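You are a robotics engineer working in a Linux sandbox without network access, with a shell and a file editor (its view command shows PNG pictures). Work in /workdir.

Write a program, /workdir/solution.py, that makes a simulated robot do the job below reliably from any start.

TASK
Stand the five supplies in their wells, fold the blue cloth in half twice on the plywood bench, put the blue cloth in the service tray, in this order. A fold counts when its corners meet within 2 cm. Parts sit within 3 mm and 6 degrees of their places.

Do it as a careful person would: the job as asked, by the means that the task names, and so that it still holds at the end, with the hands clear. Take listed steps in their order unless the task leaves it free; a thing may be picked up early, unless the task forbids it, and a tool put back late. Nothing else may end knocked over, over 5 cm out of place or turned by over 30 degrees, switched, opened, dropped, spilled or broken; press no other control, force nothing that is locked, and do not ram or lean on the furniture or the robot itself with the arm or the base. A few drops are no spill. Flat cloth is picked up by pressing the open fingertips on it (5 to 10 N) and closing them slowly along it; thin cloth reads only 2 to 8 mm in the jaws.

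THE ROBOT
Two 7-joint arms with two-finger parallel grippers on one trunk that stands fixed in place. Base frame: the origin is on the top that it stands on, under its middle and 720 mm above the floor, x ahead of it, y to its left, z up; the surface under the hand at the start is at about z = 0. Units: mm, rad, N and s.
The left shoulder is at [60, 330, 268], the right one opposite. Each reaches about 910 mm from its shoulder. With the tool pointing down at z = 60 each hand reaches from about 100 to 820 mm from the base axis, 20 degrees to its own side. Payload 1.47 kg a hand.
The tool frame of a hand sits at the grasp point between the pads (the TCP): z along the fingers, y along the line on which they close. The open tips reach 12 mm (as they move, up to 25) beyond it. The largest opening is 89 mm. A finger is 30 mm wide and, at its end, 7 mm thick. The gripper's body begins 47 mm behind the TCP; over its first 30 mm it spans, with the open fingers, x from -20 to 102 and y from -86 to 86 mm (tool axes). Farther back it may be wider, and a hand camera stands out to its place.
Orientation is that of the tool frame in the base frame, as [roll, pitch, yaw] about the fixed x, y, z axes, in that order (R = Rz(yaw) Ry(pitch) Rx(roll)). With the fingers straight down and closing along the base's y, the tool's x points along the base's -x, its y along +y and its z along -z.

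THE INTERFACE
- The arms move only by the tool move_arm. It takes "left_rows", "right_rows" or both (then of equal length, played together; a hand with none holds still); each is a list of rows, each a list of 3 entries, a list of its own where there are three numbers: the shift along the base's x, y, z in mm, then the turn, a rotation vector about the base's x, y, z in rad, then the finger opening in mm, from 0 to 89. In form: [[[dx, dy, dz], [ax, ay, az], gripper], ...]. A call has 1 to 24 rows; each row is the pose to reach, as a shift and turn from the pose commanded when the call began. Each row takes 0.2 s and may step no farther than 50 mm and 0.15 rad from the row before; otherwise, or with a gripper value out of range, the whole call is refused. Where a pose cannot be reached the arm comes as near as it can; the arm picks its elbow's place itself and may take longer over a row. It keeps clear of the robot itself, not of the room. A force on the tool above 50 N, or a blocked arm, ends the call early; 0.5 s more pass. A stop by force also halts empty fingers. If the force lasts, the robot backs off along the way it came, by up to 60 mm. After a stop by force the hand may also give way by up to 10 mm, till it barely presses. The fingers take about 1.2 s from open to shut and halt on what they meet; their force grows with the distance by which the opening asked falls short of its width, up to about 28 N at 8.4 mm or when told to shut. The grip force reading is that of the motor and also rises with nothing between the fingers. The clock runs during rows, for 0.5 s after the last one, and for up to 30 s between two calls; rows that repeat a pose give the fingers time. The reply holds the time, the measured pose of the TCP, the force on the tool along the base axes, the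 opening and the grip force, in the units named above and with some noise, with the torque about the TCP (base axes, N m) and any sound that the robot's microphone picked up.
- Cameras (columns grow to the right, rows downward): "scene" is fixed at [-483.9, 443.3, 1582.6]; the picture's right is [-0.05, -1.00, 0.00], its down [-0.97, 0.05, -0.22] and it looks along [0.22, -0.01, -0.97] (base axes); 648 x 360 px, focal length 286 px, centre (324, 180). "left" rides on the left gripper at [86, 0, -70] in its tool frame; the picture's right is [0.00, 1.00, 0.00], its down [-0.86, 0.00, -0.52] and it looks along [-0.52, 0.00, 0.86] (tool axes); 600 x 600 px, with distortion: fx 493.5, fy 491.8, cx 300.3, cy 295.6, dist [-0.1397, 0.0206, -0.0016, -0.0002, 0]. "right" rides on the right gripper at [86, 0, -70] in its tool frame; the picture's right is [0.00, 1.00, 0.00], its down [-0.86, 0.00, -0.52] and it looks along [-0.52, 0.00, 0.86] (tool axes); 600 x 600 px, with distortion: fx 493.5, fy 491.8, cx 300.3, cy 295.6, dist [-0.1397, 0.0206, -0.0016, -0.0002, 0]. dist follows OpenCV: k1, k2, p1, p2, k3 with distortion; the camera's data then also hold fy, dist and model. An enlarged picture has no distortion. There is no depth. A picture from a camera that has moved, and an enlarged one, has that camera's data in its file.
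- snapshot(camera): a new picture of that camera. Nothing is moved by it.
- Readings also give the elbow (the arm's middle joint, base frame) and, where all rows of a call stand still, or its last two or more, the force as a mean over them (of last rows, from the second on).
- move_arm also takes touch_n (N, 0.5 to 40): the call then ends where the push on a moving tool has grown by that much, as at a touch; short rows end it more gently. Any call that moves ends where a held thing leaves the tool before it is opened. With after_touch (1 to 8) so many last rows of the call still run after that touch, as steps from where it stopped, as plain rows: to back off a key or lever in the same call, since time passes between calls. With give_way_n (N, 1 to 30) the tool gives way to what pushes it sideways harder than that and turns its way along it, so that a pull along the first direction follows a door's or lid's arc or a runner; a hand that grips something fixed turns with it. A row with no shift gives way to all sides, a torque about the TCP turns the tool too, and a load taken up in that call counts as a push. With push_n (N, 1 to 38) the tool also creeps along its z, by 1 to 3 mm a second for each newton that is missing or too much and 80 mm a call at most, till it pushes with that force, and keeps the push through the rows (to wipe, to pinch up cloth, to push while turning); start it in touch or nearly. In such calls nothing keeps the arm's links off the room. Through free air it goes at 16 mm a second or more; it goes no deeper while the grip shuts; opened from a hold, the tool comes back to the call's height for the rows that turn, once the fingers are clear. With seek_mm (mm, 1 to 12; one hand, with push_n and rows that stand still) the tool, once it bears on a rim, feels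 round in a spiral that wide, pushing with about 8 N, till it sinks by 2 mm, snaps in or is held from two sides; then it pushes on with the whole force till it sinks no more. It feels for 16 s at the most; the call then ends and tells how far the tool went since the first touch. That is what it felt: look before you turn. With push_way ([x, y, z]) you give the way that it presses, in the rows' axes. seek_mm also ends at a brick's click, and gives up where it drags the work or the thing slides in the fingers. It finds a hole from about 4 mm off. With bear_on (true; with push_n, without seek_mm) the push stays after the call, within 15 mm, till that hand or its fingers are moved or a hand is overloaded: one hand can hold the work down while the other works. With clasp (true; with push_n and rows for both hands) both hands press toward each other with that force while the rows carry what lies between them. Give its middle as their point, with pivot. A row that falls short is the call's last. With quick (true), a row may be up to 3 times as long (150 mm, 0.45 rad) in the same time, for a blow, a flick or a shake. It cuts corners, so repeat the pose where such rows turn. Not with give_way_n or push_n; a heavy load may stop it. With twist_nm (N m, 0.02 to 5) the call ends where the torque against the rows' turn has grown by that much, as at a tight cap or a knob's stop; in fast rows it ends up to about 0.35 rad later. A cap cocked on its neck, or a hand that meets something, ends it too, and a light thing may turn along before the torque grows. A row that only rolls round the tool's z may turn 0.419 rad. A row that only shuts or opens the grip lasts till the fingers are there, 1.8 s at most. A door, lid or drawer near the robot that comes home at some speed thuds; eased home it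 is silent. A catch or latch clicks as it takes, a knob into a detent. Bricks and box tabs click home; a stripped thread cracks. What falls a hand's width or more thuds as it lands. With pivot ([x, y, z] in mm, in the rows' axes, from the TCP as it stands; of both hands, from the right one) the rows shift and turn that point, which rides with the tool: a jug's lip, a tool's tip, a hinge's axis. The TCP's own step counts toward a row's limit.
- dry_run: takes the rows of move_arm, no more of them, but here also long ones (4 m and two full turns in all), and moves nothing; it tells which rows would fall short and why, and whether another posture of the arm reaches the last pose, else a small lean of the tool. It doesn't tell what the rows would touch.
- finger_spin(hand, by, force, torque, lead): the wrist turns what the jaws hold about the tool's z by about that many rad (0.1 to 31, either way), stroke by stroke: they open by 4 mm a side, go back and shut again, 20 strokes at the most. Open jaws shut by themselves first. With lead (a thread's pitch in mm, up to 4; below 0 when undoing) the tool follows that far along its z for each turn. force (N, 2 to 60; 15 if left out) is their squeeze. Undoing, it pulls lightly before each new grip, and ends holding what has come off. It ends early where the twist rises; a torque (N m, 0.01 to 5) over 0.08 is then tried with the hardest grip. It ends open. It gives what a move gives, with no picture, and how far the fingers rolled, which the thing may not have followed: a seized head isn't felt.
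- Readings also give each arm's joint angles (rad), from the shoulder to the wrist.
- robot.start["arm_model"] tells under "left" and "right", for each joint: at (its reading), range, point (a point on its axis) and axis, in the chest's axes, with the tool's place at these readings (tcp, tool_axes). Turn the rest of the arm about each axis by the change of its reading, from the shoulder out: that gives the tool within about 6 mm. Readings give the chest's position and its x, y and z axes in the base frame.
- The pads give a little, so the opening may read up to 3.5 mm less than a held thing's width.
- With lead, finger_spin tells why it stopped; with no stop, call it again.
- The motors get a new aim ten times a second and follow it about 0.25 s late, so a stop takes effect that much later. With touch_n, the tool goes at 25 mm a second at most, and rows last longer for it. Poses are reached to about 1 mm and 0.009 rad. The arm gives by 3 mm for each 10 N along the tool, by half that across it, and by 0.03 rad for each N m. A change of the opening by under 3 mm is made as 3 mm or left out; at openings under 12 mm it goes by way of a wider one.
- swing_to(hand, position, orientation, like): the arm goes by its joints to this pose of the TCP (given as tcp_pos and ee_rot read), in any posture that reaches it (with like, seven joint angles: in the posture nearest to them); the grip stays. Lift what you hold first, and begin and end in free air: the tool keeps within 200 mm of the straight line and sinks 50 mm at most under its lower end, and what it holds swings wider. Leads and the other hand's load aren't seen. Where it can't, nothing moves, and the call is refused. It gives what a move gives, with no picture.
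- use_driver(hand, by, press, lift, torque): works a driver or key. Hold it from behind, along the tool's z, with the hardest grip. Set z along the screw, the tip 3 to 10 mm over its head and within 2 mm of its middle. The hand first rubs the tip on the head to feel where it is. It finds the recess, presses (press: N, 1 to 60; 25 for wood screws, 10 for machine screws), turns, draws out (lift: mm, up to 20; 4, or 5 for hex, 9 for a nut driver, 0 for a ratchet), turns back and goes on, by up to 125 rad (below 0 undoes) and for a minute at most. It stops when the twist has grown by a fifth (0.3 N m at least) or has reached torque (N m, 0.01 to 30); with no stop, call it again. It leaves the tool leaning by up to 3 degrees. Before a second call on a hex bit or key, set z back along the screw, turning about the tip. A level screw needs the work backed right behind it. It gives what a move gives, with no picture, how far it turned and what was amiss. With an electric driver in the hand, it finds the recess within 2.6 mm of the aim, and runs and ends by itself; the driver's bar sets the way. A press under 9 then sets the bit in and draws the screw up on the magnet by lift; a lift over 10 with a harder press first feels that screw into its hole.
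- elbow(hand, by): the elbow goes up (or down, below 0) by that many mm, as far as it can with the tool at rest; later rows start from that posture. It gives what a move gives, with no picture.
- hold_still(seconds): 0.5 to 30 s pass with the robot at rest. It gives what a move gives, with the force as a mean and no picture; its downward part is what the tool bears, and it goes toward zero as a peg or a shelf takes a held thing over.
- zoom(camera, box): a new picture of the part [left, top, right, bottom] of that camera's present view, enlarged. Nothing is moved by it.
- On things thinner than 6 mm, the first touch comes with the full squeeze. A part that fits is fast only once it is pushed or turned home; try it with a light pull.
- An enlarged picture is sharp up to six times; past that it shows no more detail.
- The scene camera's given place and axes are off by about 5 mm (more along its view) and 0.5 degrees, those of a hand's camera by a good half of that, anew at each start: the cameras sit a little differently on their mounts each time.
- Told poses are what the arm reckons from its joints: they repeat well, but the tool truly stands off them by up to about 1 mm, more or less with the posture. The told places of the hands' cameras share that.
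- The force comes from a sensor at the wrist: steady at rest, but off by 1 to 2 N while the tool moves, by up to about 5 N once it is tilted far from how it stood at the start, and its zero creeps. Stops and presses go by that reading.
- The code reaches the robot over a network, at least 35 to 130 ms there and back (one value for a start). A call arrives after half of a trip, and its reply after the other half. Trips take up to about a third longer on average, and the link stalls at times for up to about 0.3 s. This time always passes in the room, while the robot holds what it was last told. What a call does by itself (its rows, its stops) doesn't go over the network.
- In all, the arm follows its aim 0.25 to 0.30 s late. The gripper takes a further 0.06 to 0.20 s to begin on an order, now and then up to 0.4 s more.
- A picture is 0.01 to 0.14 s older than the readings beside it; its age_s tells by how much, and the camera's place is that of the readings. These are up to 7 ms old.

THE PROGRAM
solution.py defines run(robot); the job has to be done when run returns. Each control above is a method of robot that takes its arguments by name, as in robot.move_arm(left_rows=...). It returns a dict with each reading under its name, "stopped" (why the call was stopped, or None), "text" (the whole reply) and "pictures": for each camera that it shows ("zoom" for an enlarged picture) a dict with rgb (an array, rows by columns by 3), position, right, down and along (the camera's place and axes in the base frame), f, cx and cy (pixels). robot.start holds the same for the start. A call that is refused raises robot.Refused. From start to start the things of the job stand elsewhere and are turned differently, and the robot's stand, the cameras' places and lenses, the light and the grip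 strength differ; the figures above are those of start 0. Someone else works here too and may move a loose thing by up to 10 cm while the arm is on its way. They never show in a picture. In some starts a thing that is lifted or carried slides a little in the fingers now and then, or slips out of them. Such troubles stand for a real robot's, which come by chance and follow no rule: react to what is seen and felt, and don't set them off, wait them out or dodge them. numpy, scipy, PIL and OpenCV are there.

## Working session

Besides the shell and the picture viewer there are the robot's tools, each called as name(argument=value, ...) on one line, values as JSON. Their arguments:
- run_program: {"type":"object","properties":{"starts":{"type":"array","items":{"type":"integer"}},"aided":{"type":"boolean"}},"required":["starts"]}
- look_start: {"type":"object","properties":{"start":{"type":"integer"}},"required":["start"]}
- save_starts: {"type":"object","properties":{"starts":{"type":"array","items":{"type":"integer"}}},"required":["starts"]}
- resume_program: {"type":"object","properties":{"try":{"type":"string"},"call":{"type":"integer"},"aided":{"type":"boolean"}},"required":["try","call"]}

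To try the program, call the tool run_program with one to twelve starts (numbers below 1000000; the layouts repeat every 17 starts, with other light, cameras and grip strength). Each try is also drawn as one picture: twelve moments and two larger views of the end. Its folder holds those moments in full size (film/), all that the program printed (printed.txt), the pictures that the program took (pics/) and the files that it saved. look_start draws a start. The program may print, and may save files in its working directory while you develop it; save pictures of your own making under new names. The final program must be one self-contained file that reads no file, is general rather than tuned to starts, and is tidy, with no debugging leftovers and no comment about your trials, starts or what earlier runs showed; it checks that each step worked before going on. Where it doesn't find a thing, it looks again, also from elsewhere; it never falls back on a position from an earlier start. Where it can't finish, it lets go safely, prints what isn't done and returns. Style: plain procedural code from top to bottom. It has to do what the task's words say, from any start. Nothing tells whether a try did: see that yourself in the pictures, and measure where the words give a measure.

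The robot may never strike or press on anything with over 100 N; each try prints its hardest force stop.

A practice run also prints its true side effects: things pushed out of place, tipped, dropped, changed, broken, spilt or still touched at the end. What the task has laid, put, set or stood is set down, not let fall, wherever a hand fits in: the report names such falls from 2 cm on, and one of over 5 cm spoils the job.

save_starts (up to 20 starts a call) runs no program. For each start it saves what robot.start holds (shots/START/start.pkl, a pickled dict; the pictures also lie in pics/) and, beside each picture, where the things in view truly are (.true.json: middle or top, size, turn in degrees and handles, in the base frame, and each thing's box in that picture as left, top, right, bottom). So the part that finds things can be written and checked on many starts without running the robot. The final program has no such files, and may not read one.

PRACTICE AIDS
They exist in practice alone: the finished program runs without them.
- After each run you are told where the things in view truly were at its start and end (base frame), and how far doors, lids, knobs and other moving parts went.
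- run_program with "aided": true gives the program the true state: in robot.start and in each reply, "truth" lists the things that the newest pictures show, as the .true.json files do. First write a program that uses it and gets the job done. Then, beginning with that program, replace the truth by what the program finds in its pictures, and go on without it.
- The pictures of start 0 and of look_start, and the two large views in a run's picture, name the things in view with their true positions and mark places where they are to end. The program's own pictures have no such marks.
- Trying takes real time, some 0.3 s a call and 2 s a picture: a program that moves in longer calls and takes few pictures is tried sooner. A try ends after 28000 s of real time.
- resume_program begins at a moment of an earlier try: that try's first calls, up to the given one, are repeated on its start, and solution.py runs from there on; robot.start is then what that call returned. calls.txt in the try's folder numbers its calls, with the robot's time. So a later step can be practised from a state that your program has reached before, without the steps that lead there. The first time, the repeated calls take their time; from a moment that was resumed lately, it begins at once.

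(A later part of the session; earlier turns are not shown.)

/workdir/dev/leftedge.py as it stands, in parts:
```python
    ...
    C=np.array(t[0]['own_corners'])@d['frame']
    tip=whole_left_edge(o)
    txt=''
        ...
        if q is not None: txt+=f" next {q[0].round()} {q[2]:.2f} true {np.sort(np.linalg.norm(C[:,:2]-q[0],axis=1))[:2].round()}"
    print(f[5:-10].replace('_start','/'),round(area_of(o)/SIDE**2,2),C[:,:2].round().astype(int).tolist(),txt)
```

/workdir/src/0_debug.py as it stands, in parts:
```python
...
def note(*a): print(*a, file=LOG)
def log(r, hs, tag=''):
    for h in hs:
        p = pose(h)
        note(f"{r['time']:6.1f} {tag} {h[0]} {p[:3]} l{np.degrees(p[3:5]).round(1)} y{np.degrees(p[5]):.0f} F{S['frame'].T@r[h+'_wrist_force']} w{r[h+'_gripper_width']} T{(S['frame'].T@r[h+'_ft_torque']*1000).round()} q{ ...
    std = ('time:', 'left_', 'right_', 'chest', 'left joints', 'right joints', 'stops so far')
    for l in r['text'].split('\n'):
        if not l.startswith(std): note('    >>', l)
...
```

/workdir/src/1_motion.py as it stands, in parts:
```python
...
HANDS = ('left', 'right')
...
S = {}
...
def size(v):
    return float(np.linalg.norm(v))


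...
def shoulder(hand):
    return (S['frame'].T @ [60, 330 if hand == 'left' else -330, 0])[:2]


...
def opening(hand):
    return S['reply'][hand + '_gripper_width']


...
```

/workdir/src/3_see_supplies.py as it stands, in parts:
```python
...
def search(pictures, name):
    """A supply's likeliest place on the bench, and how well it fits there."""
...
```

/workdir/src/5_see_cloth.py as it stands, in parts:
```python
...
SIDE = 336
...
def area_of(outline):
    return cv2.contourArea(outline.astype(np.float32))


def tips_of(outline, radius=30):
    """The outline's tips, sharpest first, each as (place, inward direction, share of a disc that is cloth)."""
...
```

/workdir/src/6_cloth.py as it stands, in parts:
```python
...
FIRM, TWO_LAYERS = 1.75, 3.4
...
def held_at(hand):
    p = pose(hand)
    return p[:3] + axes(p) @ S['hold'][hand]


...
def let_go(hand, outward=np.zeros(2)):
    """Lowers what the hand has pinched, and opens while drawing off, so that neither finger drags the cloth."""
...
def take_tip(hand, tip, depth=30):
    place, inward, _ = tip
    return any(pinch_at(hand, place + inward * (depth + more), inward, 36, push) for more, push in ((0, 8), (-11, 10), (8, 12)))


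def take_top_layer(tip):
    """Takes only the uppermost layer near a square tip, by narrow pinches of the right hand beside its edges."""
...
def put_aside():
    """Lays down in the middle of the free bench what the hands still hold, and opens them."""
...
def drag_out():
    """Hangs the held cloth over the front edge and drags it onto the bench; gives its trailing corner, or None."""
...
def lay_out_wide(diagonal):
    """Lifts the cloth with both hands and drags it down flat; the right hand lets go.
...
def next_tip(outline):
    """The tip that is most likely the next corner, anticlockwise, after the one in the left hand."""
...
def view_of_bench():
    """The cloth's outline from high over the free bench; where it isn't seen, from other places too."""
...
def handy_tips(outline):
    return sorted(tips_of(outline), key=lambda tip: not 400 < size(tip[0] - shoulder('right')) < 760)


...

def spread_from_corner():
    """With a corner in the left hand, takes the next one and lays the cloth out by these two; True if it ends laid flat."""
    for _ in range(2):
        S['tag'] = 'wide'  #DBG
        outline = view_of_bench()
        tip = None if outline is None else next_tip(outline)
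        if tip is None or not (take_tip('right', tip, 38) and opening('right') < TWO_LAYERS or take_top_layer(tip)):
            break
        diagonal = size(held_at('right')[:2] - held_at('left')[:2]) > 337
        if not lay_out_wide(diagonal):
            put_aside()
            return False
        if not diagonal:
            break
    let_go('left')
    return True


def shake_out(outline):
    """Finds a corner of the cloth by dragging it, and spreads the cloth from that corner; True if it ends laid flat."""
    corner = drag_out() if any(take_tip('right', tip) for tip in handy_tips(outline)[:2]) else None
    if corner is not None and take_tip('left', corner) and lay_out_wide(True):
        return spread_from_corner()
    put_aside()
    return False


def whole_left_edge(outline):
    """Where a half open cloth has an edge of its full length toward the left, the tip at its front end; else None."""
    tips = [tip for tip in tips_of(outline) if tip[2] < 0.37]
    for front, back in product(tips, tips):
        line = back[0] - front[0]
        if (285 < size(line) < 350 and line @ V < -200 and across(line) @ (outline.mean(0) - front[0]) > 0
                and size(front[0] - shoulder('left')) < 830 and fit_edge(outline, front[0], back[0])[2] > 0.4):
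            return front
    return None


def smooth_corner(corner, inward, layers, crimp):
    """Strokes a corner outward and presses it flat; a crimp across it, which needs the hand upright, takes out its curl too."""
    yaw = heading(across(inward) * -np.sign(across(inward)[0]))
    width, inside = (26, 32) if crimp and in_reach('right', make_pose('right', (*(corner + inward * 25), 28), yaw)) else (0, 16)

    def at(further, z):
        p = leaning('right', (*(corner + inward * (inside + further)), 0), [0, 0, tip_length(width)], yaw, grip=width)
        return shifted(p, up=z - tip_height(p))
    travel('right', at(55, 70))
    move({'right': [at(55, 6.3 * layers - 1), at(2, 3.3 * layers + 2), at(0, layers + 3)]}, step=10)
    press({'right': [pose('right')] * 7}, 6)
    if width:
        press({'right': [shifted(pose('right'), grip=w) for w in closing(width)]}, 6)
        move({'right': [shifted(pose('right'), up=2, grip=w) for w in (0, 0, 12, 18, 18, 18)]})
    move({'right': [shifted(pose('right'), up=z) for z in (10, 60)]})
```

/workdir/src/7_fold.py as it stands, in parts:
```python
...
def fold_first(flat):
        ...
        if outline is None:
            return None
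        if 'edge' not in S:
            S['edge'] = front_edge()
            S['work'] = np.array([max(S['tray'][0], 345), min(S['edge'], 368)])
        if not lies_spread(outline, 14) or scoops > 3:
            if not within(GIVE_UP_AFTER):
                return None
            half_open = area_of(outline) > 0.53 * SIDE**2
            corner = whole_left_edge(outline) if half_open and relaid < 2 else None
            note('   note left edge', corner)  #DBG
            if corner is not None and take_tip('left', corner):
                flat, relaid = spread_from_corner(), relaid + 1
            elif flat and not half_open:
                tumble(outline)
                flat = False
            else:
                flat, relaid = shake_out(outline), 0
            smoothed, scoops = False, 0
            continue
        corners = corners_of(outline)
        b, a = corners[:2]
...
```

```bash
cd /workdir; python3 - <<'EOF'
p='src/6_cloth.py'; s=open(p).read()
a=s.index("def spread_from_corner():"); b=s.index("def smooth_corner(")
s=s[:a]+'''def shake_out(outline):
    """Finds a corner of the cloth by dragging it, then the next one by laying it out, and spreads it by these two; True if it ends laid flat."""
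    corner = drag_out() if any(take_tip('right', tip) for tip in handy_tips(outline)[:2]) else None
    laid = corner is not None and take_tip('left', corner) and lay_out_wide(True)
    for _ in range(2):
        S['tag'] = 'wide'  #DBG
        outline = view_of_bench() if laid else None
        tip = None if outline is None else next_tip(outline)
        if tip is None or not (take_tip('right', tip, 38) and opening('right') < TWO_LAYERS or take_top_layer(tip)):
            break
        diagonal = size(held_at('right')[:2] - held_at('left')[:2]) > 337
        laid = lay_out_wide(diagonal)
        if not diagonal:
            break
    return leave_lying(laid)


def leave_lying(laid):
    """Lets go of the cloth where it has been laid flat, else puts it aside in a heap; tells which."""
    if laid:
        let_go('left')
    else:
        put_aside()
    return laid


def left_edge(outline):
    """The tips at the front and the back of a half open cloth's left edge, if that is nearly whole and within reach; else None."""
    tips = tips_of(outline)
    front, back = [max(tips, key=lambda tip: tip[0] @ (side - U) - 300 * tip[2]) for side in (V, -V)]
    reached = size(front[0] - shoulder('left')) < 835 and size(back[0] - shoulder('right')) > 305
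    return (front, back) if reached and 235 < size(front[0] - back[0]) < 350 else None


'''+s[b:]
open(p,'w').write(s)
p='src/7_fold.py'; s=open(p).read()
a=s.index("            half_open = area_of"); b=s.index("            elif flat and not half_open")
s=s[:a]+'''            half_open = area_of(outline) > 0.55 * SIDE**2
            ends = left_edge(outline) if half_open and relaid < 2 else None
            note('   note left edge', ends)  #DBG
            if ends is not None:
                flat, relaid = leave_lying(all(map(take_tip, HANDS, ends)) and lay_out_wide(False)), relaid + 1
'''+s[b:]
open(p,'w').write(s)
s=open('dev/leftedge.py').read()
a=s.index("    tip=whole_left_edge"); b=s.index("    print(f[5")
s=s[:a]+'''    e=left_edge(o); txt=''
    for q in e or []: txt+=f" | {q[0].round()} {q[2]:.2f} true {np.sort(np.linalg.norm(C[:,:2]-q[0],axis=1))[:1].round()}"
'''+s[b:]
open('dev/leftedge.py','w').write(s)
EOF
grep -n "^HANDS" src/*.py; python3 dev/leftedge.py; cat src/1_motion.py
```

```text
src/1_motion.py:8:HANDS = ('left', 'right')
107/69/K11 0.86 [[579, 340], [503, 45], [825, 26], [824, 352]]  | [538. 342.] 0.31 true [41.] | [506.  46.] 0.29 true [3.]
107/69/K16 0.68 [[589, 80], [562, 278], [808, 300], [832, 93]]  | [523. 275.] 0.29 true [39.] | [544.  27.] 0.31 true [69.]
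107/69/K21 0.65 [[582, 291], [559, 119], [837, 72], [838, 268]] 
107/75/K10 0.81 [[777, 368], [508, 313], [525, 27], [801, 54]]  | [496. 312.] 0.34 true [12.] | [524.  28.] 0.21 true [1.]
107/75/K15 0.71 [[866, 56], [555, 93], [514, 269], [842, 265]]  | [514. 265.] 0.27 true [4.] | [531.  26.] 0.29 true [71.]
107/77/K15 0.71 [[569, -11], [552, 260], [869, 330], [863, 40]]  | [554. 260.] 0.29 true [2.] | [564.  -6.] 0.24 true [7.]
108/91/K10 0.77 [[843, 338], [569, 307], [554, 59], [862, 15]]  | [554. 302.] 0.31 true [15.] | [555.  55.] 0.25 true [4.]
108/91/K15 0.67 [[863, 91], [624, 98], [583, 274], [832, 303]]  | [545. 271.] 0.29 true [38.] | [576.  25.] 0.34 true [88.]
108/91/K16 0.66 [[890, 128], [651, 127], [606, 302], [852, 333]]  | [568. 297.] 0.29 true [38.] | [604.  54.] 0.34 true [87.]
108/94/K10 0.82 [[841, 344], [600, 314], [573, 64], [853, 18]]  | [558. 315.] 0.29 true [42.] | [568.  26.] 0.37 true [38.]
108/94/K15 0.67 [[861, 89], [595, 88], [585, 276], [837, 293]] 
108/94/K16 0.65 [[890, 127], [624, 114], [607, 302], [854, 322]] 
108/94/K21 0.82 [[541, 49], [547, 342], [798, 351], [864, 49]]  | [546. 340.] 0.31 true [2.] | [540.  47.] 0.18 true [2.]
108/95/K15 0.81 [[854, 16], [864, 345], [611, 339], [545, 64]]  | [569. 338.] 0.28 true [42.] | [545.  65.] 0.27 true [1.]
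108/95/K20 0.67 [[835, 301], [864, 91], [619, 93], [593, 270]]  | [551. 268.] 0.27 true [42.] | [569.  25.] 0.29 true [85.]
115/103/K35 0.82 [[552, 332], [527, 68], [826, 34], [798, 368]]  | [511. 329.] 0.29 true [41.] | [526.  68.] 0.29 true [1.]
115/103/K36 0.83 [[591, 374], [547, 94], [853, 60], [836, 384]]  | [549. 376.] 0.28 true [42.] | [546.  93.] 0.26 true [1.]
115/104/K47 0.61 [[916, 111], [659, 307], [518, 48], [772, 132]] 
115/106/K40 0.69 [[500, 266], [560, 10], [819, 28], [814, 316]]  | [493. 269.] 0.28 true [8.] | [565.   3.] 0.26 true [9.]
115/106/K47 0.75 [[555, 43], [853, 14], [892, 323], [573, 293]]  | [562. 290.] 0.37 true [12.] | [551.  42.] 0.17 true [4.]
115/110/K50 0.65 [[598, 325], [565, 50], [838, 3], [899, 194]]  | [600. 326.] 0.29 true [2.] | [562.  34.] 0.25 true [17.]
116/112/K15 0.83 [[633, 336], [551, 73], [844, -4], [874, 322]]  | [591. 347.] 0.32 true [43.] | [555.  38.] 0.39 true [35.]
116/120/K15 0.85 [[587, 335], [504, 56], [814, 2], [834, 334]]  | [543. 339.] 0.29 true [44.] | [506.  56.] 0.27 true [2.]
116/122/K31 0.63 [[496, 225], [598, 93], [854, 57], [788, 308]] 
117/126/K18 0.63 [[523, 30], [533, 296], [730, 337], [788, 46]]  | [532. 296.] 0.29 true [1.] | [521.  32.] 0.14 true [2.]
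117/127/K14 0.53 [[943, 91], [832, 237], [521, 139], [636, 226]] 
117/128/K22 0.5 [[706, 3], [705, 323], [706, 336], [714, 3]]  | [543. 332.] 0.29 true [162.] | [547.  -4.] 0.29 true [159.]
117/129/K15 0.62 [[595, 325], [593, 33], [873, 74], [742, 251]]  | [598. 324.] 0.27 true [3.] | [563.  38.] 0.38 true [30.]
117/132/K23 0.73 [[494, 272], [817, 278], [861, 83], [532, 91]]  | [495. 269.] 0.27 true [3.] | [528.  18.] 0.28 true [73.]
117/133/K13 0.62 [[821, 214], [608, 330], [524, 32], [779, 160]]  | [610. 330.] 0.30 true [2.] | [528.  35.] 0.19 true [5.]
117/133/K18 0.54 [[791, 205], [519, 31], [599, 231], [921, 135]] 
117/134/K18 0.7 [[751, 337], [528, 305], [532, 16], [820, 51]]  | [525. 304.] 0.27 true [3.] | [529.  13.] 0.16 true [5.]
from itertools import product

import cv2
import numpy as np
from scipy.optimize import least_squares
from scipy.spatial.transform import Rotation as Rot

HANDS = ('left', 'right')
DEG = np.pi / 180
DOWN = np.diag([-1., 1., -1.])
SHOULDER_Z = 268
MAST_RADIUS = 55
CAMERA_AT = np.array([86., 0., -70.])
CAMERA_TILT = 31.15 * DEG
U, V, UP = np.array([1., 0.]), np.array([0., 1.]), np.array([0., 0., 1.])

# Seconds of work on the cloth after which a fold that isn't quite good is left as it is, and after which it is given up.
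CONTENT_AFTER, GIVE_UP_AFTER = 1200, 1300

# What is known while the program runs: the robot, its last reply, the bench frame and so on.
S = {}


# ---------------------------------------------------------------- geometry
# All places are in the bench frame: u along the bench, v across it, z up.
# A pose is [u, v, z, lean toward u, lean toward v, yaw, finger opening].

def size(v):
    return float(np.linalg.norm(v))


def unit(v):
    return np.asarray(v, float) / max(size(v), 1e-9)


def heading(v):
    return np.arctan2(v[1], v[0])


def way(angle):
    return np.array([np.cos(angle), np.sin(angle)])


def across(v):
    return np.array([-v[1], v[0]])


def turning(a, b):
    """The shortest rotation from one direction to another."""
    normal = np.cross(a, b)
    return Rot.from_rotvec(unit(normal) * np.arctan2(size(normal), np.dot(a, b))).as_matrix()


def shoulder(hand):
    return (S['frame'].T @ [60, 330 if hand == 'left' else -330, 0])[:2]


def axes(p):
    return Rot.from_rotvec([p[4], -p[3], 0]).as_matrix() @ Rot.from_euler('z', p[5]).as_matrix() @ DOWN


def lean_and_yaw(R):
    lean = unit(R[:2, 2]) * np.arccos(np.clip(-R[2, 2], -1, 1))
    turn = Rot.from_rotvec([lean[1], -lean[0], 0]).as_matrix().T @ R @ DOWN
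    return lean, np.arctan2(turn[1, 0], turn[0, 0])


def make_pose(hand, at, yaw, lean=(0, 0), grip=None):
    """A pose whose yaw is unwound into the range of the wrist."""
    outward = heading(np.asarray(at)[:2] - shoulder(hand))
    return np.array([*at, *lean, outward + (yaw - outward) % (2 * np.pi), S['grip'][hand] if grip is None else grip])


def pose_with(hand, at, R, grip=None):
    lean, yaw = lean_and_yaw(R)
    return make_pose(hand, at, yaw, lean, grip)


def pose(hand):
    """The present pose of a hand."""
    reply, frame = S['reply'], S['frame']
    at = frame.T @ reply[hand + '_tcp_pos']
    lean, yaw = lean_and_yaw(frame.T @ Rot.from_euler('xyz', reply[hand + '_ee_rot']).as_matrix())
    q = reply[hand + '_joint angles']
    wound = heading(at[:2] - shoulder(hand)) + np.pi + (q[6] + q[4] * np.cos(q[5])) * (1 if hand == 'left' else -1)
    return np.array([*at, *lean, wound + (yaw - wound + np.pi) % (2 * np.pi) - np.pi, S['grip'][hand]])


def backed_off(p, distance):
    return np.array([*(p[:3] - axes(p)[:, 2] * distance), *p[3:]])


def shifted(p, by=(0, 0), up=0, grip=None):
    return np.array([p[0] + by[0], p[1] + by[1], p[2] + up, *p[3:6], p[6] if grip is None else grip])


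def raised(p, z):
    return shifted(p, up=max(0, z - p[2]))


def tip_length(opening):
    return np.interp(opening, [40, 50, 60, 70, 80, 89], [24.5, 22.6, 21, 18.5, 15.5, 12])


def tip_height(p):
    """The height of the lowest corner of the fingertips."""
    R = axes(p)
    return p[2] + R[2, 2] * tip_length(p[6]) - 15 * abs(R[2, 0]) - (p[6] / 2 + 5) * abs(R[2, 1])


def stretch_of(hand, p):
    """The distance from shoulder to wrist that a pose needs."""
    z = axes(p)[:, 2]
    d = p[:3] - 247 * z - [*shoulder(hand), SHOULDER_Z]
    return size(d - 76 * unit(d - z * (d @ z)))


def in_reach(hand, p):
    return stretch_of(hand, p) < 623 - 14 * size(p[3:5])


def leaning(hand, at, point, yaw, toward=None, least=0, grip=None):
    """The pose that puts a point of the tool at a place, leaning no more than its reach needs."""
    toward = unit(np.asarray(at)[:2] - shoulder(hand) if toward is None else toward)
    for angle in np.arange(least, 88, 2) * DEG:
        p = make_pose(hand, at, yaw, toward * angle, grip)
        p[:3] -= axes(p) @ point
        p[2] += max(0, 2 - tip_height(p))
        if in_reach(hand, p):
            break
    return p


def camera_pose(hand, at, target, yaw, grip=89):
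    """The pose that has the hand's camera at a place, looking at a target."""
    along = unit(np.subtract(target, at))
    down = np.array([*way(yaw), 0])
    down = unit(down - along * (down @ along))
    c, s = np.cos(CAMERA_TILT), np.sin(CAMERA_TILT)
    R = np.array([np.cross(down, along), down, along]).T @ [[0, 1, 0], [-c, 0, -s], [-s, 0, c]]
    return pose_with(hand, at - R @ CAMERA_AT, R, grip)


# ---------------------------------------------------------------- motion

def within(seconds):
    return S['reply']['time'] < S['cloth begun'] + seconds


def opening(hand):
    return S['reply'][hand + '_gripper_width']


def rows_to(hand, poses):
    now, frame = pose(hand), S['frame']
    return [[(frame @ (p[:3] - now[:3])).tolist(),
             (frame @ Rot.from_matrix(axes(p) @ axes(now).T).as_rotvec()).tolist(),
             float(np.clip(p[6], 0, 89))] for p in poses]


def call(control, **arguments):
    """Calls a control that moves the robot, and keeps its reply; False if it is refused or stopped."""
    try:
        S['reply'] = getattr(S['robot'], control)(**arguments)
    except S['robot'].Refused as e:  #DBG
        note('   note refused', control, e); return False  #DBG
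    except S['robot'].Refused:
        return False
    return not S['reply']['stopped']


def move(paths, step=45., turn=0.135, **options):
    """Moves the hands together through their lists of poses; False if a call ended early."""
    stops = {hand: [pose(hand), *path] for hand, path in paths.items()}
    rows = {hand: [] for hand in paths}
    for i in range(min(map(len, paths.values()))):
        legs = {hand: stops[hand][i + 1] - stops[hand][i] for hand in paths}
        n = int(np.ceil(max(max(1, size(d[:3]) / step, (size(d[3:5]) + abs(d[5])) / turn) for d in legs.values())))
        for hand, d in legs.items():
            rows[hand] += [stops[hand][i] + d * k / n for k in range(1, n + 1)]
    check_cans(rows)  #DBG
    while any(rows.values()):
        batch = {hand: rows_to(hand, rows[hand][:24]) for hand in paths}
        n = min([len(r) for r in batch.values()] + [i for r in batch.values() for i, x in enumerate(r) if size(x[1]) > 2.4])
        went = call('move_arm', **{hand + '_rows': r[:n] for hand, r in batch.items()}, **options)
        for hand in paths:
            S['grip'][hand] = rows[hand][n - 1][6]
            del rows[hand][:n]
        log(S['reply'], paths)  #DBG
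        if not went or 'short by' in S['reply']['text']:
            return False
    return True


def rehearse(hand, poses):
    """What the robot says of a way through poses, without moving."""
    text = S['robot'].dry_run(**{hand + '_rows': rows_to(hand, poses)})['text']
    note('   dry', poses[-1][:3], np.round(poses[-1][3:6] / DEG), text[:230].replace('\n', ' '))  #DBG
    return text


def reachable(hand, poses):
    return 'short by' not in rehearse(hand, poses)


def elbow_up_joints(hand, p):
    """Rough joint angles of the plain posture, elbow up, for a pose."""
    side = 1 if hand == 'right' else -1
    wrist = p[:3] - 247 * axes(p)[:, 2] - [*shoulder(hand), SHOULDER_Z]
    outward, out = heading(wrist), size(wrist[:2]) - 60
    far = np.clip(np.hypot(out, wrist[2]), 120, 640)
    rise = np.arctan2(wrist[2], out) + np.arccos(np.clip((298**2 + far**2 - 351**2) / (2 * 298 * far), -1, 1))
    q2 = np.pi / 2 - rise - 0.18
    q4 = np.pi + 0.39 - np.arccos(np.clip((298**2 + 351**2 - far**2) / (2 * 298 * 351), -1, 1))
    q6 = max(0.3, q4 - q2 - p[3:5] @ way(outward))
    q1 = outward + heading(S['frame'][:2, 0])
    return [float(q) for q in (side * q1, q2, 0, q4, 0, q6, side * (np.pi - p[5] + outward))]


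def swing(hand, p):
    """Takes a hand through free air by its joints; False where there is no such way."""
    frame = S['frame']
    went = call('swing_to', hand=hand, position=(frame @ p[:3]).tolist(), like=elbow_up_joints(hand, p),
                orientation=Rot.from_matrix(frame @ axes(p)).as_euler('xyz').tolist())
    log(S['reply'], [hand], 'swing')  #DBG
    return went


def travel(hand, p):
    """Takes an empty hand through free air to a pose."""
    if swing(hand, p):
        return abs(p[6] - S['grip'][hand]) < 3 or move({hand: [p]})
    return move({hand: [p]})


# ---------------------------------------------------------------- cameras

def corrected(picture, error):
    """The picture with its camera shifted and turned a little, in its own axes."""
    R = np.array([picture['right'], picture['down'], picture['along']]).T
    right, down, along = (R @ Rot.from_rotvec(error[3:]).as_matrix()).T
    return dict(picture, position=picture['position'] + R @ error[:3], right=right, down=down, along=along)


def in_frame(picture, frame):
    return dict(picture, **{key: frame.T @ picture[key] for key in ('position', 'right', 'down', 'along')})


def take_picture(hand):
    reply = S['robot'].snapshot(camera=hand)
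    S['truth'] = reply.get('truth')  #DBG
    return corrected(in_frame(reply['pictures'][hand], S['frame']), S['camera error'].get(hand, np.zeros(6)))


def project(picture, points):
    """The pixels at which points appear; NaN for those far outside the view."""
    d = np.asarray(points, float) - picture['position']
    depth = d @ picture['along']
    depth = np.where(depth > 1, depth, np.nan)
    x, y = d @ picture['right'] / depth, d @ picture['down'] / depth
    k1, k2, p1, p2, k3 = picture.get('dist', np.zeros(5))
    r2 = x * x + y * y
    scale = np.where(r2 < 1.3, 1 + r2 * (k1 + r2 * (k2 + r2 * k3)), np.nan)
    return np.stack([picture['cx'] + picture['f'] * (x * scale + 2 * p1 * x * y + p2 * (r2 + 2 * x * x)),
                     picture['cy'] + picture.get('fy', picture['f']) * (y * scale + p1 * (r2 + 2 * y * y) + 2 * p2 * x * y)], -1)


def sample(image, pixels):
    """An image's values at a two-dimensional array of pixels; zero outside it."""
    pixels = np.nan_to_num(pixels, nan=-9).astype(np.float32)
    return cv2.remap(image, pixels[..., 0], pixels[..., 1], cv2.INTER_LINEAR)


def colours_at(picture, points):
    return sample(picture['rgb'].astype(np.float32), project(picture, points))


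def disc(diameter):
    return cv2.getStructuringElement(cv2.MORPH_ELLIPSE, (diameter, diameter))


def top_view(picture, low, high, z):
    """The picture as a map of the plane at height z, one pixel a millimetre; rows run along v."""
    u, v = np.meshgrid(np.arange(low[0], high[0]), np.arange(low[1], high[1]))
    return colours_at(picture, np.dstack([u, v, np.full(u.shape, z)]))
```

```bash
cd /workdir; sed -i 's/if reached and 235 < size(front/if reached and 256 < size(front/' src/6_cloth.py; cat > dev/curl.py <<'EOF'
import re,glob,sys,numpy as np,ast
for d in sorted(glob.glob('runs/11[1-7]_start*')+glob.glob('runs/10[7-9]_start*')):
    try: L=open(d+'/log.txt').read().split('\n')
    except: continue
    st={}
    for i,l in enumerate(L):
        m=re.search(r'CLOTH (\w+) (\d+) (\[\[.*\]\]) (\[.*\]) ([\d.]+)',l)
        if 'note bare left' in l:
            ps=[x for x in L[max(0,i-6):i] if re.match(r'\s*[\d.]+ .*l \[',x)]
            mm=re.search(r'l \[(.*?)\] l\[(.*?)\] y(-?\d+) F\[(.*?)\] w([\d.]+)',ps[-2]); st['pose']=(np.array(mm[1].split(),float),np.array(mm[2].split(),float),mm[5])
        if not m: continue
        C=np.array(ast.literal_eval(m[3])); st[m[1]]=C
        if m[1]=='folded' and 'bench' in st and 'pose' in st and 'ahead' in st:
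            B=st['bench']; k=np.argmax(B[:,1]-B[:,0]); A=st['ahead']; 
            far=[j for j in range(4) if j!=k]; j=min(far,key=lambda j:np.linalg.norm(C[j]-C[k]))
            kr=np.argmax(B[:,1]+B[:,0]); jr=min([x for x in range(4) if x!=kr],key=lambda x:np.linalg.norm(C[x]-C[kr]))
            p,lean,w=st['pose']
            print(d[5:].replace('_start','/'),'id',k,'spreadz',B[k,2],'front',round(np.linalg.norm(B[k]-B[kr])),'lean',lean.round(),'w',w,'| ahead up',A[k],'span',round(np.linalg.norm(A[k]-A[kr])),'low',A[j],'| placed',st.get('placed',C)[k]-st.get('placed',C)[j],'L',C[k]-C[j],'lowz',C[j,2],'R',C[kr]-C[jr],'upper',C[kr,0]-C[k,0],'lower',C[jr,0]-C[j,0])
            st={}
EOF
python3 dev/curl.py
```

```text
115/100 id 2 spreadz 1 front 335 lean [ 8. -0.] w 2.6 | ahead up [506 202 132] span 331 low [513 337   2] | placed [  5 -11   0] L [  5 -11   1] lowz 2 R [  4 -23  -2] upper 329 lower 330
115/101 id 2 spreadz 1 front 334 lean [10. -1.] w 2.4 | ahead up [519 151 135] span 319 low [510 282   8] | placed [14 -9 -2] L [ 8 -4 -2] lowz 5 R [  5 -17   3] upper 328 lower 331
115/102 id 1 spreadz 1 front 337 lean [23.  0.] w 3.1 | ahead up [535 162 138] span 325 low [523 282   6] | placed [ 8 -6  1] L [ 7 -5  1] lowz 2 R [-1 -8  1] upper 324 lower 332
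115/103 id 3 spreadz 3 front 335 lean [15. -0.] w 2.0 | ahead up [516 157 139] span 313 low [480 279   1] | placed [ 12 -17  10] L [  9 -15   5] lowz 1 R [-7 -3  1] upper 317 lower 333
115/104 id 1 spreadz 1 front 332 lean [17.  0.] w 4.0 | ahead up [515 150 131] span 313 low [512 285   6] | placed [ 11 -16   2] L [ 10 -16   2] lowz 2 R [ -9 -12  -2] upper 309 lower 328
115/105 id 1 spreadz 6 front 334 lean [ 41. -18.] w 2.8 | ahead up [535 150 146] span 319 low [528 287  10] | placed [  9 -11   1] L [  6 -12   2] lowz 8 R [-9 -4 13] upper 318 lower 333
115/106 id 3 spreadz 11 front 324 lean [30.  0.] w 2.9 | ahead up [543 145 151] span 305 low [534 286   1] | placed [ 15 -19  20] L [  4 -31  16] lowz 1 R [ 2 -9  4] upper 316 lower 318
115/107 id 1 spreadz 4 front 324 lean [24. -3.] w 2.8 | ahead up [524 142 156] span 305 low [502 287   1] | placed [ 26 -16  24] L [17 -6 19] lowz 1 R [-3 -5 12] upper 313 lower 333
115/108 id 2 spreadz 4 front 336 lean [17.  0.] w 2.8 | ahead up [538 144 129] span 322 low [529 284   3] | placed [ 12 -14   2] L [ 8 -5  2] lowz 1 R [  1 -19  -1] upper 328 lower 335
115/109 id 1 spreadz 11 front 325 lean [16. -1.] w 2.8 | ahead up [515 149 147] span 314 low [511 273   2] | placed [15 -8 18] L [13 -5 14] lowz 2 R [-6 -8 16] upper 310 lower 329
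115/110 id 1 spreadz 12 front 334 lean [27. -2.] w 2.9 | ahead up [536 154 145] span 325 low [529 290   2] | placed [15 -5 12] L [12  1  7] lowz 3 R [  1 -10   2] upper 320 lower 331
115/111 id 2 spreadz 2 front 334 lean [19. -0.] w 3.1 | ahead up [553 140 147] span 306 low [525 269  11] | placed [ 19 -14   8] L [20 -5  9] lowz 11 R [ -1 -12   9] upper 306 lower 327
116/113 id 1 spreadz 10 front 322 lean [20. -2.] w 2.0 | ahead up [520 142 148] span 315 low [502 286   1] | placed [ 15 -20  18] L [ 14 -12  16] lowz 1 R [  4 -17   3] upper 316 lower 326
116/114 id 0 spreadz 1 front 334 lean [14.  0.] w 2.7 | ahead up [541 132 147] span 312 low [529 284   1] | placed [14 -7 23] L [ 5  4 13] lowz 1 R [-5 -4  5] upper 321 lower 331
116/115 id 1 spreadz 3 front 332 lean [26. -4.] w 2.8 | ahead up [515 152 144] span 310 low [513 288   1] | placed [13 -7  7] L [13 -3  2] lowz 3 R [-10   0   4] upper 314 lower 337
116/116 id 1 spreadz 15 front 322 lean [31. -9.] w 3.5 | ahead up [536 127 136] span 295 low [499 282   1] | placed [ 21 -36  13] L [ 27 -22  19] lowz 1 R [-5 -5  8] upper 301 lower 333
116/117 id 1 spreadz 6 front 335 lean [20. -2.] w 1.5 | ahead up [521 170 154] span 312 low [507 332   1] | placed [ 13 -30  31] L [ 2 -4 14] lowz 2 R [-7 -7  1] upper 322 lower 331
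116/119 id 1 spreadz 10 front 320 lean [30. -4.] w 2.4 | ahead up [540 141 147] span 316 low [537 279   8] | placed [13 -7 11] L [11 -8 11] lowz 7 R [-7 -5 -2] upper 312 lower 330
116/120 id 3 spreadz 10 front 334 lean [16. -2.] w 2.8 | ahead up [508 148 142] span 329 low [502 284   2] | placed [13 -5 12] L [ 8 -1  8] lowz 2 R [-2 -9  4] upper 323 lower 333
116/121 id 1 spreadz 4 front 326 lean [10. -1.] w 4.0 | ahead up [532 156 128] span 301 low [494 286   1] | placed [ 25 -19   6] L [ 24 -16   4] lowz 1 R [-4 -2  2] upper 303 lower 331
116/122 id 1 spreadz 4 front 329 lean [27. -2.] w 2.8 | ahead up [539 147 149] span 310 low [532 274   5] | placed [  7 -11  15] L [ 3 -3  1] lowz 4 R [-14   1  13] upper 314 lower 331
116/123 id 1 spreadz 9 front 326 lean [22. -0.] w 4.0 | ahead up [549 148 152] span 308 low [514 279   1] | placed [ 24 -14  20] L [19 -5  4] lowz 1 R [-9 -5  3] upper 306 lower 334
117/124 id 1 spreadz 3 front 334 lean [20. -2.] w 2.3 | ahead up [513 151 141] span 325 low [501 285   1] | placed [15 -5 12] L [14 -1  5] lowz 1 R [  2 -18   1] upper 321 lower 333
117/125 id 1 spreadz 9 front 325 lean [25. -1.] w 2.1 | ahead up [544 147 148] span 317 low [528 284   1] | placed [ 18 -14  17] L [ 16 -13  16] lowz 1 R [ 0 -5  6] upper 314 lower 330
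117/128 id 1 spreadz 3 front 333 lean [27. -0.] w 4.5 | ahead up [538 152 143] span 317 low [518 276   1] | placed [13 -7  8] L [10 -4  6] lowz 1 R [ -5 -11  13] upper 318 lower 333
117/130 id 1 spreadz 10 front 321 lean [19. -1.] w 4.0 | ahead up [519 139 151] span 308 low [511 290   1] | placed [ 19 -17  22] L [ 17 -15  18] lowz 1 R [ -3 -16  11] upper 310 lower 330
117/131 id 2 spreadz 1 front 332 lean [21. -2.] w 2.4 | ahead up [528 151 137] span 323 low [537 287  13] | placed [  1 -10  -2] L [ 4 -6 -3] lowz 9 R [ -3 -30   2] upper 322 lower 329
```

```bash
cd /workdir; cat > dev/curl2.py <<'EOF'
import re,glob,sys,numpy as np,ast
for d in sorted(glob.glob('runs/11[0-7]_start*')+glob.glob('runs/10[0-9]_start*')):
    try: L=open(d+'/log.txt').read().split('\n')
    except: continue
    prev=None; ws=[]
    for i,l in enumerate(L):
        m=re.search(r'CLOTH (\w+) (\d+) (\[\[.*\]\]) (\[.*\]) ([\d.]+)',l)
        mm=re.search(r' r \[.* w([\d.]+) ',l)
        if mm: ws.append(mm[1])
        if not m: continue
        if m[1]!='bench' or float(m[5])<0.6: prev=None; continue
        B=np.array(ast.literal_eval(m[3])); k=np.argmax(B[:,1]-B[:,0]); kr=np.argmax(B[:,1]+B[:,0])
        sp=[x for x in L[i:i+3] if 'spread?' in x]
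        if not sp: continue
        f=sp[0].split()
        if abs(float(f[2])-336)>14: prev=None; continue
        print(d[5:].replace('_start','/'),m[2],'id',k,'FL',B[k],'FR',B[kr],'front',round(np.linalg.norm(B[k]-B[kr])),'seen',f[2],'gaps',f[-2:], ('AFTER '+' '.join(ws)) if prev and int(m[2])-prev<60 else '')
        prev=int(m[2]); ws=[]
EOF
python3 dev/curl2.py | tail -70
```

```text
107/67 137 id 1 FL [573 318  19] FR [874 338   1] front 302 seen 331 gaps ['23', '2'] 
107/67 150 id 1 FL [546 349  23] FR [874 338   1] front 329 seen 332 gaps ['2', '2'] AFTER 88.8 49.2 0.0 0.0 0.0 0.0 78.0
107/68 139 id 1 FL [604 345   1] FR [935 298   4] front 334 seen 330 gaps ['2', '1'] 
107/70 159 id 1 FL [588 336  10] FR [907 289   4] front 322 seen 334 gaps ['11', '1'] 
107/72 158 id 1 FL [564 319   3] FR [900 326   1] front 336 seen 334 gaps ['1', '2'] 
107/73 158 id 1 FL [545 353   4] FR [881 328   4] front 337 seen 334 gaps ['0', '0'] 
107/74 130 id 1 FL [559 348   4] FR [894 344   2] front 335 seen 335 gaps ['1', '0'] 
107/75 212 id 1 FL [519 253  17] FR [842 282   1] front 325 seen 337 gaps ['12', '1'] 
107/75 226 id 1 FL [511 265  15] FR [842 282   1] front 332 seen 336 gaps ['5', '2'] AFTER 88.8 7.6 0.0 0.0 0.0 0.0 74.4
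107/76 160 id 1 FL [566 333   4] FR [901 310   1] front 336 seen 336 gaps ['0', '3'] 
107/76 203 id 2 FL [523 264   1] FR [856 293   1] front 334 seen 337 gaps ['3', '2'] 
107/83 159 id 1 FL [562 315  20] FR [875 315   6] front 313 seen 329 gaps ['15', '1'] 
107/83 174 id 1 FL [549 337  24] FR [869 326   6] front 321 seen 329 gaps ['10', '1'] AFTER 88.9 0.0 0.0 0.0 0.0 0.0 88.9
108/84 140 id 1 FL [551 323  15] FR [863 330   1] front 312 seen 332 gaps ['16', '2'] 
108/84 154 id 1 FL [534 342  18] FR [863 330   1] front 330 seen 333 gaps ['3', '1'] AFTER 88.4 0.0 0.0 0.0 0.0 0.0 82.7
108/85 182 id 0 FL [496 319   1] FR [829 358   1] front 335 seen 332 gaps ['1', '1'] 
108/86 223 id 0 FL [474 331   1] FR [807 368   6] front 335 seen 338 gaps ['3', '1'] 
108/87 134 id 1 FL [555 308  23] FR [865 334   3] front 312 seen 330 gaps ['22', '1'] 
108/87 148 id 1 FL [531 336  23] FR [858 342   3] front 328 seen 332 gaps ['6', '1'] AFTER 88.7 17.7 0.0 0.0 0.0 0.0 79.7
108/90 161 id 1 FL [561 306  18] FR [860 322   5] front 300 seen 330 gaps ['24', '1'] 
108/90 176 id 1 FL [531 342  20] FR [860 322   5] front 330 seen 333 gaps ['1', '1'] AFTER 88.3 46.5 0.0 0.0 0.0 0.0 88.3
108/91 407 id 3 FL [535 327   2] FR [868 339   1] front 333 seen 334 gaps ['1', '5'] 
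108/92 138 id 1 FL [537 327  12] FR [857 352   4] front 321 seen 332 gaps ['10', '1'] 
115/100 403 id 1 FL [540 341   2] FR [871 327   5] front 331 seen 330 gaps ['2', '0'] 
115/100 441 id 2 FL [493 312   1] FR [827 342   1] front 335 seen 336 gaps ['2', '3'] 
115/101 884 id 1 FL [574 300  11] FR [871 336   1] front 299 seen 331 gaps ['26', '2'] 
115/101 911 id 1 FL [543 333  12] FR [864 342   1] front 321 seen 323 gaps ['4', '2'] AFTER 88.8 26.0 26.0 26.0 2.8 18.1 18.3 18.3 88.8
115/101 952 id 2 FL [503 261   1] FR [837 279   1] front 334 seen 333 gaps ['3', '1'] 
115/102 322 id 1 FL [533 328   1] FR [869 349   1] front 337 seen 334 gaps ['1', '1'] 
115/103 718 id 3 FL [514 331   3] FR [849 348   1] front 335 seen 336 gaps ['1', '2'] 
115/104 609 id 1 FL [659 307  11] FR [916 111   4] front 323 seen 333 gaps ['12', '47'] 
115/104 790 id 1 FL [522 293   1] FR [851 336   4] front 332 seen 333 gaps ['5', '2'] 
115/105 396 id 1 FL [637 336   6] FR [948 215   7] front 334 seen 333 gaps ['2', '2'] 
115/106 590 id 0 FL [500 266  16] FR [814 316  10] front 318 seen 334 gaps ['42', '6'] 
115/106 689 id 0 FL [522 296  16] FR [833 327   8] front 313 seen 325 gaps ['41', '2'] 
115/106 841 id 3 FL [573 293  10] FR [892 323   7] front 320 seen 327 gaps ['8', '1'] 
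115/106 983 id 3 FL [572 296  11] FR [895 316  17] front 324 seen 332 gaps ['5', '4'] 
115/107 510 id 1 FL [566 319  20] FR [881 308   2] front 316 seen 330 gaps ['16', '0'] 
115/107 534 id 1 FL [554 339   4] FR [877 314   2] front 324 seen 324 gaps ['2', '1'] AFTER 88.4 25.6 25.6 25.6 2.8 17.6 17.6 17.6 88.8
115/108 423 id 1 FL [576 345   3] FR [909 302   6] front 336 seen 332 gaps ['0', '0'] 
115/108 462 id 2 FL [520 254   4] FR [855 282   1] front 336 seen 335 gaps ['0', '1'] 
115/109 456 id 1 FL [528 331  11] FR [852 348   4] front 325 seen 333 gaps ['10', '0'] 
115/110 464 id 1 FL [555 324  12] FR [889 323   4] front 334 seen 333 gaps ['2', '0'] 
115/110 814 id 0 FL [598 325   1] FR [899 194   2] front 328 seen 322 gaps ['5', '33'] 
115/110 917 id 0 FL [604 331   2] FR [914 215   4] front 331 seen 330 gaps ['4', '0'] 
115/111 483 id 1 FL [578 338  10] FR [899 339   1] front 321 seen 331 gaps ['10', '1'] 
115/111 525 id 2 FL [527 271   2] FR [860 290   8] front 334 seen 333 gaps ['1', '0'] 
116/113 170 id 1 FL [550 321  10] FR [872 326   7] front 322 seen 329 gaps ['10', '0'] 
116/114 213 id 0 FL [505 322   1] FR [838 353   3] front 334 seen 330 gaps ['1', '1'] 
116/114 582 id 1 FL [555 306   9] FR [876 337   1] front 323 seen 334 gaps ['9', '4'] 
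116/115 176 id 1 FL [556 334   3] FR [887 310   1] front 332 seen 330 gaps ['2', '1'] 
116/116 163 id 1 FL [584 330  15] FR [896 251   5] front 322 seen 329 gaps ['7', '1'] 
116/117 151 id 1 FL [532 346   6] FR [867 341   5] front 335 seen 331 gaps ['1', '1'] 
116/119 210 id 1 FL [581 325  10] FR [900 302   7] front 320 seen 328 gaps ['10', '1'] 
116/120 301 id 3 FL [523 325  10] FR [857 311   5] front 334 seen 333 gaps ['2', '2'] 
116/121 254 id 1 FL [518 316  16] FR [831 343   4] front 314 seen 330 gaps ['15', '0'] 
116/121 279 id 1 FL [501 334   4] FR [827 348   4] front 326 seen 327 gaps ['2', '0'] AFTER 88.7 26.5 26.5 26.5 2.9 18.0 18.4 18.4 88.7
116/121 586 id 3 FL [489 334   3] FR [820 378   1] front 334 seen 334 gaps ['1', '4'] 
116/122 161 id 1 FL [586 293  22] FR [893 326   4] front 309 seen 332 gaps ['23', '1'] 
116/122 188 id 1 FL [554 335   4] FR [883 336   4] front 329 seen 325 gaps ['2', '0'] AFTER 88.4 26.4 26.4 26.4 2.4 18.4 18.4 18.4 88.4
116/123 156 id 1 FL [574 300  22] FR [880 338   1] front 309 seen 333 gaps ['23', '2'] 
116/123 180 id 1 FL [544 329   9] FR [870 345   1] front 326 seen 325 gaps ['2', '1'] AFTER 88.8 26.0 26.0 26.0 2.5 18.0 18.5 18.5 88.5
117/124 172 id 1 FL [535 342   3] FR [869 325   4] front 334 seen 331 gaps ['0', '2'] 
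117/125 154 id 1 FL [562 315   9] FR [886 333   1] front 325 seen 332 gaps ['9', '1'] 
117/128 166 id 1 FL [556 318   3] FR [889 326   5] front 333 seen 329 gaps ['0', '0'] 
117/130 177 id 1 FL [542 312  10] FR [863 327   4] front 321 seen 331 gaps ['10', '1'] 
117/131 152 id 2 FL [535 337   1] FR [867 331   1] front 332 seen 332 gaps ['1', '2'] 
117/132 295 id 3 FL [594 331   1] FR [916 250   7] front 332 seen 330 gaps ['2', '0'] 
117/135 376 id 3 FL [589 319   1] FR [910 247  12] front 329 seen 330 gaps ['1', '0'] 
```

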